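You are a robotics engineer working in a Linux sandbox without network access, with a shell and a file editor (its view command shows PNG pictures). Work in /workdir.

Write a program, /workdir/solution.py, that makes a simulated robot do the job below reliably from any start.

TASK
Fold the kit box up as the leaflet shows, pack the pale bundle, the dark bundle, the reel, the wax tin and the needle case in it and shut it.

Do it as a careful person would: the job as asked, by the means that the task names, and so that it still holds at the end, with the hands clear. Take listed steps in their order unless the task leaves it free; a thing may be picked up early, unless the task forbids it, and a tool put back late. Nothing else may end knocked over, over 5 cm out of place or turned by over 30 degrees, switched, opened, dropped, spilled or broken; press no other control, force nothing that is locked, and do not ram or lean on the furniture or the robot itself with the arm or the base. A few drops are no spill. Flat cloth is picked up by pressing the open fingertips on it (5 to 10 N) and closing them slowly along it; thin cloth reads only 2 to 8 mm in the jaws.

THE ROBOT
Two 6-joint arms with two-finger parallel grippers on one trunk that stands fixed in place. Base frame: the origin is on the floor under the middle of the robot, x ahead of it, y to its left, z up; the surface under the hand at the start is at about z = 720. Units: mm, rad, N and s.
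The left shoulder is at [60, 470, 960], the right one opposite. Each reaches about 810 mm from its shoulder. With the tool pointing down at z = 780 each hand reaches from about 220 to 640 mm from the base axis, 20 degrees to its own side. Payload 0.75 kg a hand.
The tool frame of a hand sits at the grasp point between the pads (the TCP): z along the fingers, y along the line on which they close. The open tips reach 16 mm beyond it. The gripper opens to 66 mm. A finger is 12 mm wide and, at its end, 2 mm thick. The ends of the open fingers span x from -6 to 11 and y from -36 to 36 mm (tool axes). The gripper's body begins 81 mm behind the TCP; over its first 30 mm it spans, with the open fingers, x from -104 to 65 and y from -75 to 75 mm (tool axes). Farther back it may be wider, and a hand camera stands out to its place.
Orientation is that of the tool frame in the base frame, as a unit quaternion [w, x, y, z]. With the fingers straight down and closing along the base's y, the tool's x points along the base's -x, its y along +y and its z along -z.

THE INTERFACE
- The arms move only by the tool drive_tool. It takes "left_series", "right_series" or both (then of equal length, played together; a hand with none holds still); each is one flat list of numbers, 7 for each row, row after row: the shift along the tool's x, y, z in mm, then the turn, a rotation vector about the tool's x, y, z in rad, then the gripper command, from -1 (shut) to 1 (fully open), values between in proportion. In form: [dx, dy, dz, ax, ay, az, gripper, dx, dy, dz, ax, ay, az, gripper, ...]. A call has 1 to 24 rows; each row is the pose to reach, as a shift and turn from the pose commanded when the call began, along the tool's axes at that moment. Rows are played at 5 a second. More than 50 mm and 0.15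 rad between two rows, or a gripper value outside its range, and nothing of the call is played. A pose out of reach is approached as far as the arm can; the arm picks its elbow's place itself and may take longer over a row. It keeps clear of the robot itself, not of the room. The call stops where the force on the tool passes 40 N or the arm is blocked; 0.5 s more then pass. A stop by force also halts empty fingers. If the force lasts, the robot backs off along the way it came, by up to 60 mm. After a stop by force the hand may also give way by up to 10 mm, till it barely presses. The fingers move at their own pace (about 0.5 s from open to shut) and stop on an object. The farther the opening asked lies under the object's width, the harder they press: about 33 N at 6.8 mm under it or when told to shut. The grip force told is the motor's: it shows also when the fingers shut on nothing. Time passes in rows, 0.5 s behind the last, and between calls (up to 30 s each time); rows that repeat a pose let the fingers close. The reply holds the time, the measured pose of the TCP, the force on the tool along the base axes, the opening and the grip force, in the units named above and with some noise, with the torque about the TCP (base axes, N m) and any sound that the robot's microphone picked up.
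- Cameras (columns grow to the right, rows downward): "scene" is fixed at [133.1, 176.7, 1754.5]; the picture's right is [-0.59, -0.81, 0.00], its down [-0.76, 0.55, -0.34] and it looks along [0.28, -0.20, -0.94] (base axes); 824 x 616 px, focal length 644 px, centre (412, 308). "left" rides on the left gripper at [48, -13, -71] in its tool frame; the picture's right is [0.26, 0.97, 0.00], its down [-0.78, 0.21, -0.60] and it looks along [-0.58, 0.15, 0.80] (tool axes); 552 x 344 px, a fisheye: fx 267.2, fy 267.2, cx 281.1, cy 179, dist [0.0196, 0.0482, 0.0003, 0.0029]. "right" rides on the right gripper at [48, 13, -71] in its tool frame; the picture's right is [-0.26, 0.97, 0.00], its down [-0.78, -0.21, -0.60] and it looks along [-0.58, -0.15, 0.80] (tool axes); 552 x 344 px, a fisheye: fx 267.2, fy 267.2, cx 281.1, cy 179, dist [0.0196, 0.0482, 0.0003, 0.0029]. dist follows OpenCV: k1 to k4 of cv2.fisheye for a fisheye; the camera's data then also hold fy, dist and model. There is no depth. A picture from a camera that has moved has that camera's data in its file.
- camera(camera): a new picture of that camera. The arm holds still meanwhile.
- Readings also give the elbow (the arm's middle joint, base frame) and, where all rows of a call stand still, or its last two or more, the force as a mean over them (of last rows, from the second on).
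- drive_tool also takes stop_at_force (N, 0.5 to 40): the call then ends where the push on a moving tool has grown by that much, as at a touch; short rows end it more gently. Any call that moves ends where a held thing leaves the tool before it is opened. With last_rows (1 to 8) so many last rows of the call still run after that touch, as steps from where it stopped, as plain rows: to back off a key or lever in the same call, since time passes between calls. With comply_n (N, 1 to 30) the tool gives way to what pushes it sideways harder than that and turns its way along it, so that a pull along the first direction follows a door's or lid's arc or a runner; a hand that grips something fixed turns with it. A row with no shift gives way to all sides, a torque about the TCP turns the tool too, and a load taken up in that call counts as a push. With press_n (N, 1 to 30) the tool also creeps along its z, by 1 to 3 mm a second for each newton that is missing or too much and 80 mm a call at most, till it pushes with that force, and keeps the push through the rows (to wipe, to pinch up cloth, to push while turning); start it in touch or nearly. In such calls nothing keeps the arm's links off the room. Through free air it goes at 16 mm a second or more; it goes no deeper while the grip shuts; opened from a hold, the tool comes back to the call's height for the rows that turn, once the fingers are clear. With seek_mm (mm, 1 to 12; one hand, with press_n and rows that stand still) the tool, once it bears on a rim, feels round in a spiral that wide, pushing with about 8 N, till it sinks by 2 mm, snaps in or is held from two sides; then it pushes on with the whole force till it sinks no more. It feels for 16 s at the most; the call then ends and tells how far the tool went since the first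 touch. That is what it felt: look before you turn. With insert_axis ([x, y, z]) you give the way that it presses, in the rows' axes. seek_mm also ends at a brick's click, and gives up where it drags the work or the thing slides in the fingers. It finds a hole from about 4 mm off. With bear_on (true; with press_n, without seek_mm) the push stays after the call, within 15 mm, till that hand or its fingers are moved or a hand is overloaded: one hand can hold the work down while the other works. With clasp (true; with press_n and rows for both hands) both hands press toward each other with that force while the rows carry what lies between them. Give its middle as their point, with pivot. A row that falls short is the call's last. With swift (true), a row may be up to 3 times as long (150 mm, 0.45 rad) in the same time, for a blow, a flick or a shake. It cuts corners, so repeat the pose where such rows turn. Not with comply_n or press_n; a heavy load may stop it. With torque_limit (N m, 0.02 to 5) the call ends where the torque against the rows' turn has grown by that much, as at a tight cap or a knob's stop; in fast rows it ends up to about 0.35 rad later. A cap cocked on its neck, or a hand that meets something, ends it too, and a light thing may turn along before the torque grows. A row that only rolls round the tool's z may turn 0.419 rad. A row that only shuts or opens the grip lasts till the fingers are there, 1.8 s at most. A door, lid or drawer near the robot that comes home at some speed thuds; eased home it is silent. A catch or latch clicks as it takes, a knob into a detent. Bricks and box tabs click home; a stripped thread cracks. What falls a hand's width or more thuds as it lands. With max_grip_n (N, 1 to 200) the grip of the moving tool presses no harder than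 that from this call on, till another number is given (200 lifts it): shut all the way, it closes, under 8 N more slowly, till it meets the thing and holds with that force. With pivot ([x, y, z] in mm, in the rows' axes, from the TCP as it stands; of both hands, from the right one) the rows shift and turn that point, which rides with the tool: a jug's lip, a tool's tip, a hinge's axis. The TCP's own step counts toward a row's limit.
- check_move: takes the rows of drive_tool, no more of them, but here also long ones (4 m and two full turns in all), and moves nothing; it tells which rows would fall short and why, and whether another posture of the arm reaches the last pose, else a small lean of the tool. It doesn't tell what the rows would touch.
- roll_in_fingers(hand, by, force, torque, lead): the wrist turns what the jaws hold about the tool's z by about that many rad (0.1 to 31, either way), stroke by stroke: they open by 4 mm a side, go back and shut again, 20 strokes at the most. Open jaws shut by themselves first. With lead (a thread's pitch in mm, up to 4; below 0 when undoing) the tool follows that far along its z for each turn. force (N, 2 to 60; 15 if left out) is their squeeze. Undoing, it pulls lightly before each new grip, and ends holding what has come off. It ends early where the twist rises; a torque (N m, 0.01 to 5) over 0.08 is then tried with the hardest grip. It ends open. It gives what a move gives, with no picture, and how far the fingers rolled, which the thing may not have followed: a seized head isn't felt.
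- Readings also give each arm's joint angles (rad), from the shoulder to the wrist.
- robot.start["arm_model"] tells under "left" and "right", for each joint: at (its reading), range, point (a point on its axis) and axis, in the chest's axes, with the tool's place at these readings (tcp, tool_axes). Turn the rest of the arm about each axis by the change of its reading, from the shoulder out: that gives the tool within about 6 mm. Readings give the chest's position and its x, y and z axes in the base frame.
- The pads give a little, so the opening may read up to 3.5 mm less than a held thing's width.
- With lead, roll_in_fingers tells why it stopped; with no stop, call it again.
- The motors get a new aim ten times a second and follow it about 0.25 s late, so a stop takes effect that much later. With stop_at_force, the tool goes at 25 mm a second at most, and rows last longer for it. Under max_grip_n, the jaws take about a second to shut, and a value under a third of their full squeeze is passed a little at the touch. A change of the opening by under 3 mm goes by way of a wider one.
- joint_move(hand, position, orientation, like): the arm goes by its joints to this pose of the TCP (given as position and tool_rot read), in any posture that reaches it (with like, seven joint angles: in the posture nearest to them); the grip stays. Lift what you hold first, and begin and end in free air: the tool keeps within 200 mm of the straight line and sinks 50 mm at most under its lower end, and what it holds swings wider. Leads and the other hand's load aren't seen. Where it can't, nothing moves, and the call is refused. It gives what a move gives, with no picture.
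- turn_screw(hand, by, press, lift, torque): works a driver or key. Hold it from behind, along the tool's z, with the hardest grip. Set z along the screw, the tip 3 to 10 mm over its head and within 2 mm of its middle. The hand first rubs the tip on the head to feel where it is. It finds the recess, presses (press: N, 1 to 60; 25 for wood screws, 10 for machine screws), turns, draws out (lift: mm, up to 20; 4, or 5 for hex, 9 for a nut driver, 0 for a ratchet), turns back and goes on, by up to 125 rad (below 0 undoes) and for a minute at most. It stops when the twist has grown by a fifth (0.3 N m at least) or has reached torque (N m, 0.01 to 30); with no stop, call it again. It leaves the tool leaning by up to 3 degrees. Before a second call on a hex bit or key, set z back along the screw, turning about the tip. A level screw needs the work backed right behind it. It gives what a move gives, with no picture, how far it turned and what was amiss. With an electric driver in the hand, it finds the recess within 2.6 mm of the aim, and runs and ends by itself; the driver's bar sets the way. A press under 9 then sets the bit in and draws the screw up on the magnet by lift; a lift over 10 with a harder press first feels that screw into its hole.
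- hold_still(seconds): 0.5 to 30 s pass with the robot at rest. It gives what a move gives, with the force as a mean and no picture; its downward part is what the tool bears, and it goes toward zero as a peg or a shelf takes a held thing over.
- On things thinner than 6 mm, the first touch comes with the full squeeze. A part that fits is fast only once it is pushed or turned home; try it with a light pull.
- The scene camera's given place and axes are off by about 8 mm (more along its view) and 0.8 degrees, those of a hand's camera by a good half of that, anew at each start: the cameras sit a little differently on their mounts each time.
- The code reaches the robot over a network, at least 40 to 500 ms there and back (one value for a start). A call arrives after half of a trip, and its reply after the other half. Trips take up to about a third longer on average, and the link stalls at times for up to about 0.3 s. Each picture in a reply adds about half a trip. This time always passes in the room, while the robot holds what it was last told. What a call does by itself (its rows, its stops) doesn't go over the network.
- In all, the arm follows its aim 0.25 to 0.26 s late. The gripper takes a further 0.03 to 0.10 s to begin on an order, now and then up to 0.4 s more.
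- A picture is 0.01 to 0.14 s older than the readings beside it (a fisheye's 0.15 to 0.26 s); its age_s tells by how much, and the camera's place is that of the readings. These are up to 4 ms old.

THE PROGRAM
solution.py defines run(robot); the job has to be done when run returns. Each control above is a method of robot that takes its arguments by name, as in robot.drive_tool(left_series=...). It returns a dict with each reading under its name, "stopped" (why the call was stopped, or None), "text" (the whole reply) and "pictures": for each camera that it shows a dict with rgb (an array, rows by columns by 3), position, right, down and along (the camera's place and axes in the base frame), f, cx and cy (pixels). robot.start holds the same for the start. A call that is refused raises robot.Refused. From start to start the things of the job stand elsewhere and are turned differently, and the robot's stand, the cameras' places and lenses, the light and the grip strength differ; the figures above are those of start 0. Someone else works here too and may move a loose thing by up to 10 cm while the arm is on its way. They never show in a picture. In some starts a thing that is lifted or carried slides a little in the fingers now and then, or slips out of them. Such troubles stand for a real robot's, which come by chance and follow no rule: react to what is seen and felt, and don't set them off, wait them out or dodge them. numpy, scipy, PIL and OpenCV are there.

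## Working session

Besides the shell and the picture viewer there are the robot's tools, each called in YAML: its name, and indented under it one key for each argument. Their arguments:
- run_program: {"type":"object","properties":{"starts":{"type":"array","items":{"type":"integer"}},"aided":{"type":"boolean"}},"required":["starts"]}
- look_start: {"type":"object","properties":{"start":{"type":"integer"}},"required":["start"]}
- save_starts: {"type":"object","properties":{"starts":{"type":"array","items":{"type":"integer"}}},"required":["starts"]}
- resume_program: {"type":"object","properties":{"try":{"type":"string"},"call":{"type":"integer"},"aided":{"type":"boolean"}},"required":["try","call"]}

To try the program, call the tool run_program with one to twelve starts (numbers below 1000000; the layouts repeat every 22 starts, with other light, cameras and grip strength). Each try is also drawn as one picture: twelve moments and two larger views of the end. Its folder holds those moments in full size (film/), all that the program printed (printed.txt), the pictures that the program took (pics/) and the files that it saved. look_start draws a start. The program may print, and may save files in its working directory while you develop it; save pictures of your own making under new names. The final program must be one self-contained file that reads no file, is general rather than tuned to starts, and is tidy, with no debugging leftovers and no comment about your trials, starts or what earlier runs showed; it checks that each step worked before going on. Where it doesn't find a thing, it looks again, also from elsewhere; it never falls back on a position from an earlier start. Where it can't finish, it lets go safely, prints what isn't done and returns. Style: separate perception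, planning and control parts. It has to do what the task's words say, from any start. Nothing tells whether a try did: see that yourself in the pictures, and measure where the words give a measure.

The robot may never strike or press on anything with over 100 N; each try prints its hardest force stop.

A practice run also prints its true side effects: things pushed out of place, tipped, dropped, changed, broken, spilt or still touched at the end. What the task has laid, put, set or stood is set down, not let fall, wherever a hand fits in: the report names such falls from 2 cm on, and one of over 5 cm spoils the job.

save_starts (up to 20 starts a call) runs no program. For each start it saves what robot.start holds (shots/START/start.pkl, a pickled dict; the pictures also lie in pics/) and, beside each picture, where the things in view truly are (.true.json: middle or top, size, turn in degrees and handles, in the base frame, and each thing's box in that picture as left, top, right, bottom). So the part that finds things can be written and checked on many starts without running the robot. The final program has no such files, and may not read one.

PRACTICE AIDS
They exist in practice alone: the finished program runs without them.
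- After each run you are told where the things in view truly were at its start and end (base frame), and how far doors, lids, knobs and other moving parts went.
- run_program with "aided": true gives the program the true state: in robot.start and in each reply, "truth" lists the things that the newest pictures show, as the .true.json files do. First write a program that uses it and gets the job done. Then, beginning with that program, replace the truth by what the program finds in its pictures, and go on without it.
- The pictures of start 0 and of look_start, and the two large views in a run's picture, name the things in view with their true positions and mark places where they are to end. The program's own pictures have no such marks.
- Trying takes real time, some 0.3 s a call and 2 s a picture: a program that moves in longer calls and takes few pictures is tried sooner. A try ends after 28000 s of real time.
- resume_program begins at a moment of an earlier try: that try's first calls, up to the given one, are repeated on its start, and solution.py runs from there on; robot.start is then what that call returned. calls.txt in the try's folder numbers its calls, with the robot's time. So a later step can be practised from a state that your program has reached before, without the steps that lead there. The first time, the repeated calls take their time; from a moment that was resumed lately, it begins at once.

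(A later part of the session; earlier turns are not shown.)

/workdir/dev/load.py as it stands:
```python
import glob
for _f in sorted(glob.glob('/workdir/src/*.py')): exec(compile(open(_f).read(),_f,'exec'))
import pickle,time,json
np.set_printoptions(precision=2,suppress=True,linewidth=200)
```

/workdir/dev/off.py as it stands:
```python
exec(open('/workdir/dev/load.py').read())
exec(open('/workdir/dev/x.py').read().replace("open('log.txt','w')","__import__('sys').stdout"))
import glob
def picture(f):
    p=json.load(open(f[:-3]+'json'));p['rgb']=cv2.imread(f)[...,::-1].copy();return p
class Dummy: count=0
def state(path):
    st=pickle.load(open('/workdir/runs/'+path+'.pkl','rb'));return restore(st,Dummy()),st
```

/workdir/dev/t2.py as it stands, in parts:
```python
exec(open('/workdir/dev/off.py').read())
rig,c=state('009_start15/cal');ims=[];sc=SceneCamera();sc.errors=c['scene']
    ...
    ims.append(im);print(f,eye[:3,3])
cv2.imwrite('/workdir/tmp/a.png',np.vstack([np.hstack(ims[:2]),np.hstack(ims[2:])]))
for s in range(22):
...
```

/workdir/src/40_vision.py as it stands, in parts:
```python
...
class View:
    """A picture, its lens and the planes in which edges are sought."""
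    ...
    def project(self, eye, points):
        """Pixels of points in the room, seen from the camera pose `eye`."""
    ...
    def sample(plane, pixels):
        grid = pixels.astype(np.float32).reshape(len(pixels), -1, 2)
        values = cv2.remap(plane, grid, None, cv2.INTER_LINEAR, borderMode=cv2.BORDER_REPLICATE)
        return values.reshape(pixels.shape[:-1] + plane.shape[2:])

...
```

run_program:
  starts: [15,6,9,14]
  aided: true

```text
start 15: the program ran to its end; ended at 34 s after 14 calls; force stops 0; side effects: none; picture: runs/018_start15/film.png
truly, at the start (base frame, mm): kit box middle [423.0, -22.0, 721.0], turned -12.0 degrees; pale bundle middle [467.0, 399.0, 732.0], turned -169.0 degrees; kit box inside top [423.0, -20.0, 723.0], turned -12.0 degrees; dark bundle middle [532.0, 443.0, 732.0], turned -21.0 degrees; reel middle [463.0, -301.0, 732.0], turned -7.0 degrees; wax tin middle [310.0, -220.0, 730.0], turned 170.0 degrees; needle case middle [333.0, -311.0, 729.0], turned -82.0 degrees; kit box wall top middle [393.0, -160.0, 721.0], turned to -0.0 degrees (shut 90.0, open 0.0); kit box inner wall middle [388.0, -188.0, 721.0], turned to -0.0 degrees (shut 90.0, open 0.0); kit box front wall middle [399.0, -132.0, 721.0], turned to -0.0 degrees (shut 90.0, open 0.0); kit box left front ear middle [295.0, -110.0, 721.0], turned to -0.0 degrees (shut 90.0, open 0.0); kit box right front ear middle [504.0, -154.0, 721.0], turned to -0.0 degrees (shut 90.0, open 0.0); kit box left lid wing middle [374.0, 216.0, 721.0], turned to 0.0 degrees (shut 90.0, open 0.0); kit box left back ear middle [341.0, 110.0, 721.0], turned to 0.0 degrees (shut 90.0, open 0.0); kit box lid middle [468.0, 192.0, 721.0], turned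 to 0.0 degrees (shut 90.0, open 0.0); kit box back wall middle [446.0, 88.0, 721.0], turned to -0.0 degrees (shut 90.0, open 0.0)
truly, at the end (base frame, mm): kit box middle [423.0, -22.0, 721.0], turned -12.0 degrees; pale bundle middle [467.0, 399.0, 732.0], turned -169.0 degrees; kit box inside top [423.0, -20.0, 723.0], turned -12.0 degrees; dark bundle middle [532.0, 443.0, 732.0], turned -21.0 degrees; reel middle [463.0, -301.0, 732.0], turned -7.0 degrees; wax tin middle [310.0, -220.0, 730.0], turned 170.0 degrees; needle case middle [333.0, -311.0, 729.0], turned -82.0 degrees; pale slat middle [463.0, -556.0, 748.0], turned -90.0 degrees; kit box lid flap middle [490.0, 293.0, 721.0], turned to 0.0 degrees (shut 90.0, open 0.0); kit box left lid wing middle [374.0, 216.0, 721.0], turned to 0.0 degrees (shut 90.0, open 0.0); kit box inner wall middle [388.0, -188.0, 721.0], turned to -0.0 degrees (shut 90.0, open 0.0); pale slat middle [463.0, -608.0, 748.0], turned -89.0 degrees; kit box lid middle [468.0, 192.0, 721.0], turned to 0.0 degrees (shut 90.0, open 0.0); kit box wall top middle [393.0, -160.0, 721.0], turned to -0.0 degrees (shut 90.0, open 0.0); gift tray middle [450.0, 635.0, 734.0], turned -90.0 degrees; kit box front wall middle [399.0, -132.0, 721.0], turned to -0.0 degrees (shut 90.0, open 0.0)
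truly, parts that move: kit box wall top turns from 90 (shut) to 0 (open) degrees: -0 at the start, -0 to -0 on the way, -0 at the end; kit box inner wall turns from 90 (shut) to 0 (open) degrees: -0 at the start, -0 to -0 on the way, -0 at the end; kit box front wall turns from 90 (shut) to 0 (open) degrees: -0 at the start, -0 to -0 on the way, -0 at the end; kit box left front ear turns from 90 (shut) to 0 (open) degrees: -0 at the start, -0 to -0 on the way, -0 at the end; kit box right front ear turns from 90 (shut) to 0 (open) degrees: -0 at the start, -0 to -0 on the way, -0 at the end; kit box left lid wing turns from 90 (shut) to 0 (open) degrees: 0 at the start, 0 to 0 on the way, 0 at the end; kit box left back ear turns from 90 (shut) to 0 (open) degrees: 0 at the start, 0 to 0 on the way, 0 at the end; kit box lid turns from 90 (shut) to 0 (open) degrees: 0 at the start, 0 to 0 on the way, 0 at the end

start 6: the program ran to its end; ended at 35 s after 14 calls; force stops 0; side effects: none; picture: runs/018_start6/film.png
truly, at the start (base frame, mm): kit box middle [446.0, 14.0, 721.0], turned -1.0 degrees; pale bundle middle [539.0, 468.0, 732.0], turned 154.0 degrees; kit box inside top [446.0, 16.0, 723.0], turned -1.0 degrees; dark bundle middle [367.0, 518.0, 732.0], turned -161.0 degrees; reel middle [308.0, -202.0, 732.0], turned -124.0 degrees; wax tin middle [625.0, -162.0, 730.0], turned -117.0 degrees; needle case middle [397.0, -245.0, 729.0], turned 159.0 degrees; kit box left front ear middle [336.0, -96.0, 721.0], turned to -0.0 degrees (shut 90.0, open 0.0); kit box left side middle [338.0, 17.0, 721.0], turned to -0.0 degrees (shut 90.0, open 0.0); kit box front wall middle [443.0, -98.0, 721.0], turned to -0.0 degrees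 (shut 90.0, open 0.0); kit box left lid wing middle [354.0, 239.0, 721.0], turned to 0.0 degrees (shut 90.0, open 0.0); kit box wall top middle [443.0, -127.0, 721.0], turned to -0.0 degrees (shut 90.0, open 0.0); kit box inner wall middle [442.0, -155.0, 721.0], turned to -0.0 degrees (shut 90.0, open 0.0); kit box left back ear middle [341.0, 128.0, 721.0], turned to 0.0 degrees (shut 90.0, open 0.0); kit box lid middle [450.0, 233.0, 721.0], turned to 0.0 degrees (shut 90.0, open 0.0); kit box back wall middle [448.0, 126.0, 721.0], turned to -0.0 degrees (shut 90.0, open 0.0)
truly, at the end (base frame, mm): kit box middle [446.0, 14.0, 721.0], turned -1.0 degrees; pale bundle middle [539.0, 468.0, 732.0], turned 154.0 degrees; kit box inside top [446.0, 16.0, 723.0], turned -1.0 degrees; dark bundle middle [367.0, 518.0, 732.0], turned -161.0 degrees; reel middle [308.0, -202.0, 732.0], turned -124.0 degrees; wax tin middle [625.0, -162.0, 730.0], turned -117.0 degrees; needle case middle [397.0, -245.0, 729.0], turned 159.0 degrees; kit box lid flap middle [453.0, 336.0, 721.0], turned to 0.0 degrees (shut 90.0, open 0.0); pale slat middle [463.0, -506.0, 748.0], turned -90.0 degrees; kit box left lid wing middle [354.0, 239.0, 721.0], turned to 0.0 degrees (shut 90.0, open 0.0); pale slat middle [463.0, -558.0, 748.0], turned -89.0 degrees; kit box lid middle [450.0, 233.0, 721.0], turned to 0.0 degrees (shut 90.0, open 0.0); pale slat middle [463.0, -610.0, 748.0], turned -92.0 degrees; kit box inner wall middle [442.0, -155.0, 721.0], turned to -0.0 degrees (shut 90.0, open 0.0); kit box right lid wing middle [547.0, 235.0, 721.0], turned to 0.0 degrees (shut 90.0, open 0.0); kit box left back ear middle [341.0, 128.0, 721.0], turned to 0.0 degrees (shut 90.0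, open 0.0)
truly, parts that move: kit box left front ear turns from 90 (shut) to 0 (open) degrees: -0 at the start, -0 to -0 on the way, -0 at the end; kit box left side turns from 90 (shut) to 0 (open) degrees: -0 at the start, -0 to -0 on the way, -0 at the end; kit box front wall turns from 90 (shut) to 0 (open) degrees: -0 at the start, -0 to -0 on the way, -0 at the end; kit box left lid wing turns from 90 (shut) to 0 (open) degrees: 0 at the start, 0 to 0 on the way, 0 at the end; kit box wall top turns from 90 (shut) to 0 (open) degrees: -0 at the start, -0 to -0 on the way, -0 at the end; kit box inner wall turns from 90 (shut) to 0 (open) degrees: -0 at the start, -0 to -0 on the way, -0 at the end; kit box left back ear turns from 90 (shut) to 0 (open) degrees: 0 at the start, 0 to 0 on the way, 0 at the end; kit box lid turns from 90 (shut) to 0 (open) degrees: 0 at the start, 0 to 0 on the way, 0 at the end

start 9: the program ran to its end; ended at 34 s after 14 calls; force stops 0; side effects: none; picture: runs/018_start9/film.png
truly, at the start (base frame, mm): kit box middle [353.0, -118.0, 722.0], turned -9.0 degrees; pale bundle middle [599.0, 337.0, 732.0], turned -78.0 degrees; kit box inside top [354.0, -117.0, 723.0], turned -9.0 degrees; dark bundle middle [566.0, 121.0, 732.0], turned -5.0 degrees; reel middle [579.0, -467.0, 732.0], turned 12.0 degrees; wax tin middle [577.0, -384.0, 730.0], turned -7.0 degrees; needle case middle [416.0, -492.0, 729.0], turned -44.0 degrees; gift tray middle [450.0, 485.0, 734.0], turned -90.0 degrees; kit box inner wall middle [326.0, -286.0, 722.0], turned to -0.0 degrees (shut 90.0, open 0.0); kit box wall top middle [331.0, -258.0, 722.0], turned to -0.0 degrees (shut 90.0, open 0.0); kit box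 front wall middle [335.0, -229.0, 722.0], turned to -0.0 degrees (shut 90.0, open 0.0); kit box right front ear middle [441.0, -246.0, 722.0], turned to -0.0 degrees (shut 90.0, open 0.0); kit box left front ear middle [230.0, -212.0, 722.0], turned to -0.0 degrees (shut 90.0, open 0.0); kit box right side middle [459.0, -135.0, 722.0], turned to -0.0 degrees (shut 90.0, open 0.0); kit box left side middle [247.0, -101.0, 722.0], turned to -0.0 degrees (shut 90.0, open 0.0); kit box back wall middle [371.0, -7.0, 722.0], turned to -0.0 degrees (shut 90.0, open 0.0)
truly, at the end (base frame, mm): kit box middle [353.0, -118.0, 722.0], turned -9.0 degrees; pale bundle middle [599.0, 337.0, 732.0], turned -78.0 degrees; kit box inside top [354.0, -117.0, 723.0], turned -9.0 degrees; dark bundle middle [566.0, 121.0, 732.0], turned -5.0 degrees; reel middle [579.0, -467.0, 732.0], turned 12.0 degrees; wax tin middle [577.0, -384.0, 730.0], turned -7.0 degrees; needle case middle [416.0, -492.0, 729.0], turned -44.0 degrees; kit box inner wall middle [326.0, -286.0, 722.0], turned to -0.0 degrees (shut 90.0, open 0.0); gift tray middle [450.0, 485.0, 734.0], turned -90.0 degrees; kit box wall top middle [331.0, -258.0, 722.0], turned to -0.0 degrees (shut 90.0, open 0.0); kit box front wall middle [335.0, -229.0, 722.0], turned to -0.0 degrees (shut 90.0, open 0.0); kit box right front ear middle [441.0, -246.0, 722.0], turned to -0.0 degrees (shut 90.0, open 0.0); kit box lid flap middle [405.0, 199.0, 722.0], turned to -0.0 degrees (shut 90.0, open 0.0); kit box left front ear middle [230.0, -212.0, 722.0], turned to -0.0 degrees (shut 90.0, open 0.0); kit box left lid wing middle [293.0, 117.0, 722.0], turned to -0.0 degrees (shut 90.0, open 0.0); kit box right side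 middle [459.0, -135.0, 722.0], turned to -0.0 degrees (shut 90.0, open 0.0)
truly, parts that move: kit box inner wall turns from 90 (shut) to 0 (open) degrees: -0 at the start, -0 to -0 on the way, -0 at the end; kit box wall top turns from 90 (shut) to 0 (open) degrees: -0 at the start, -0 to -0 on the way, -0 at the end; kit box front wall turns from 90 (shut) to 0 (open) degrees: -0 at the start, -0 to -0 on the way, -0 at the end; kit box right front ear turns from 90 (shut) to 0 (open) degrees: -0 at the start, -0 to -0 on the way, -0 at the end; kit box left front ear turns from 90 (shut) to 0 (open) degrees: -0 at the start, -0 to -0 on the way, -0 at the end; kit box right side turns from 90 (shut) to 0 (open) degrees: -0 at the start, -0 to -0 on the way, -0 at the end; kit box left side turns from 90 (shut) to 0 (open) degrees: -0 at the start, -0 to -0 on the way, -0 at the end; kit box back wall turns from 90 (shut) to 0 (open) degrees: -0 at the start, -0 to -0 on the way, -0 at the end

start 14: the program ran to its end; ended at 35 s after 14 calls; force stops 0; side effects: none; picture: runs/018_start14/film.png
truly, at the start (base frame, mm): kit box middle [382.0, 19.0, 721.0], turned -12.0 degrees; pale bundle middle [553.0, 502.0, 732.0], turned -164.0 degrees; kit box inside top [383.0, 20.0, 723.0], turned -12.0 degrees; dark bundle middle [305.0, 445.0, 732.0], turned 53.0 degrees; reel middle [526.0, -275.0, 732.0], turned 86.0 degrees; wax tin middle [336.0, -232.0, 730.0], turned 107.0 degrees; needle case middle [420.0, -246.0, 729.0], turned -31.0 degrees; kit box back wall middle [406.0, 128.0, 721.0], turned to -0.0 degrees (shut 90.0, open 0.0); kit box lid middle [429.0, 233.0, 721.0], turned to 0.0 degrees (shut 90.0, open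 0.0); kit box left back ear middle [301.0, 151.0, 721.0], turned to 0.0 degrees (shut 90.0, open 0.0); kit box left lid wing middle [335.0, 257.0, 721.0], turned to 0.0 degrees (shut 90.0, open 0.0); kit box front wall middle [358.0, -91.0, 721.0], turned to -0.0 degrees (shut 90.0, open 0.0); kit box wall top middle [352.0, -119.0, 721.0], turned to -0.0 degrees (shut 90.0, open 0.0); kit box inner wall middle [346.0, -147.0, 721.0], turned to -0.0 degrees (shut 90.0, open 0.0); kit box left front ear middle [254.0, -69.0, 721.0], turned to -0.0 degrees (shut 90.0, open 0.0); kit box right back ear middle [510.0, 105.0, 721.0], turned to 0.0 degrees (shut 90.0, open 0.0)
truly, at the end (base frame, mm): kit box middle [382.0, 19.0, 721.0], turned -12.0 degrees; pale bundle middle [553.0, 502.0, 732.0], turned -164.0 degrees; kit box inside top [383.0, 20.0, 723.0], turned -12.0 degrees; dark bundle middle [305.0, 445.0, 732.0], turned 53.0 degrees; reel middle [526.0, -275.0, 732.0], turned 86.0 degrees; wax tin middle [336.0, -232.0, 730.0], turned 107.0 degrees; needle case middle [420.0, -246.0, 729.0], turned -31.0 degrees; pale slat middle [413.0, -506.0, 748.0], turned -90.0 degrees; kit box lid flap middle [450.0, 333.0, 721.0], turned to 0.0 degrees (shut 90.0, open 0.0); kit box left lid wing middle [335.0, 257.0, 721.0], turned to 0.0 degrees (shut 90.0, open 0.0); pale slat middle [413.0, -558.0, 748.0], turned -89.0 degrees; kit box lid middle [429.0, 233.0, 721.0], turned to 0.0 degrees (shut 90.0, open 0.0); pale slat middle [413.0, -610.0, 748.0], turned -92.0 degrees; kit box left back ear middle [301.0, 151.0, 721.0], turned to 0.0 degrees (shut 90.0, open 0.0); kit box inner wall middle [346.0, -147.0, 721.0], turned to -0.0 degrees (shut 90.0, open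 0.0); dark slat middle [585.0, -506.0, 748.0], turned -88.0 degrees
truly, parts that move: kit box back wall turns from 90 (shut) to 0 (open) degrees: -0 at the start, -0 to -0 on the way, -0 at the end; kit box lid turns from 90 (shut) to 0 (open) degrees: 0 at the start, 0 to 0 on the way, 0 at the end; kit box left back ear turns from 90 (shut) to 0 (open) degrees: 0 at the start, 0 to 0 on the way, 0 at the end; kit box left lid wing turns from 90 (shut) to 0 (open) degrees: 0 at the start, 0 to 0 on the way, 0 at the end; kit box front wall turns from 90 (shut) to 0 (open) degrees: -0 at the start, -0 to -0 on the way, -0 at the end; kit box wall top turns from 90 (shut) to 0 (open) degrees: -0 at the start, -0 to -0 on the way, -0 at the end; kit box inner wall turns from 90 (shut) to 0 (open) degrees: -0 at the start, -0 to -0 on the way, -0 at the end; kit box left front ear turns from 90 (shut) to 0 (open) degrees: -0 at the start, -0 to -0 on the way, -0 at the end
```

```bash
cd /workdir; ls runs | tail -4; cat runs/01[89]*/log.txt runs/02*/log.txt
```

```text
018_start14
018_start15
018_start6
018_start9
1798032612.1813962 1798032648.399902 34.8 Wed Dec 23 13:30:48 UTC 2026

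1798032612.014361 1798032647.4119642 33.7 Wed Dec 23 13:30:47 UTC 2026

1798032611.9909909 1798032649.4142108 35.2 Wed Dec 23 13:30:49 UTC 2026

1798032611.6728933 1798032647.656769 33.8 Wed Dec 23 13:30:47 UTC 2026
cat: 'runs/02*/log.txt': No such file or directory
```

```bash
cd /workdir; cat > dev/leaf.py <<'E'
exec(open('dev/off.py').read())
ims=[]
for s in range(22):
    p=picture(f'shots/{s}/pics/000_scene.png');v=View('scene',p)
    y,x=np.meshgrid(np.arange(700,-700,-4.),np.arange(1000,150,-4.));P=np.stack([x,y,0*x+720],-1)
    im=cv2.convertScaleAbs(v.sample(v.rgb,v.project(v.reported,P)),alpha=1.3)[...,::-1].copy()
    for X in(600,700,800): im[(1000-X)//4,::4]=(0,255,0)
    for Y in(-400,-200,0,200,400): im[::4,(700-Y)//4]=(0,255,0)
    cv2.putText(im,str(s),(4,14),0,.5,(0,255,255));ims.append(im)
ims+=[0*im]*2
cv2.imwrite('tmp/a.png',np.vstack([np.hstack(ims[i:i+4]) for i in range(0,24,4)]))
E
python3 dev/leaf.py
```

```text
(no output)
```

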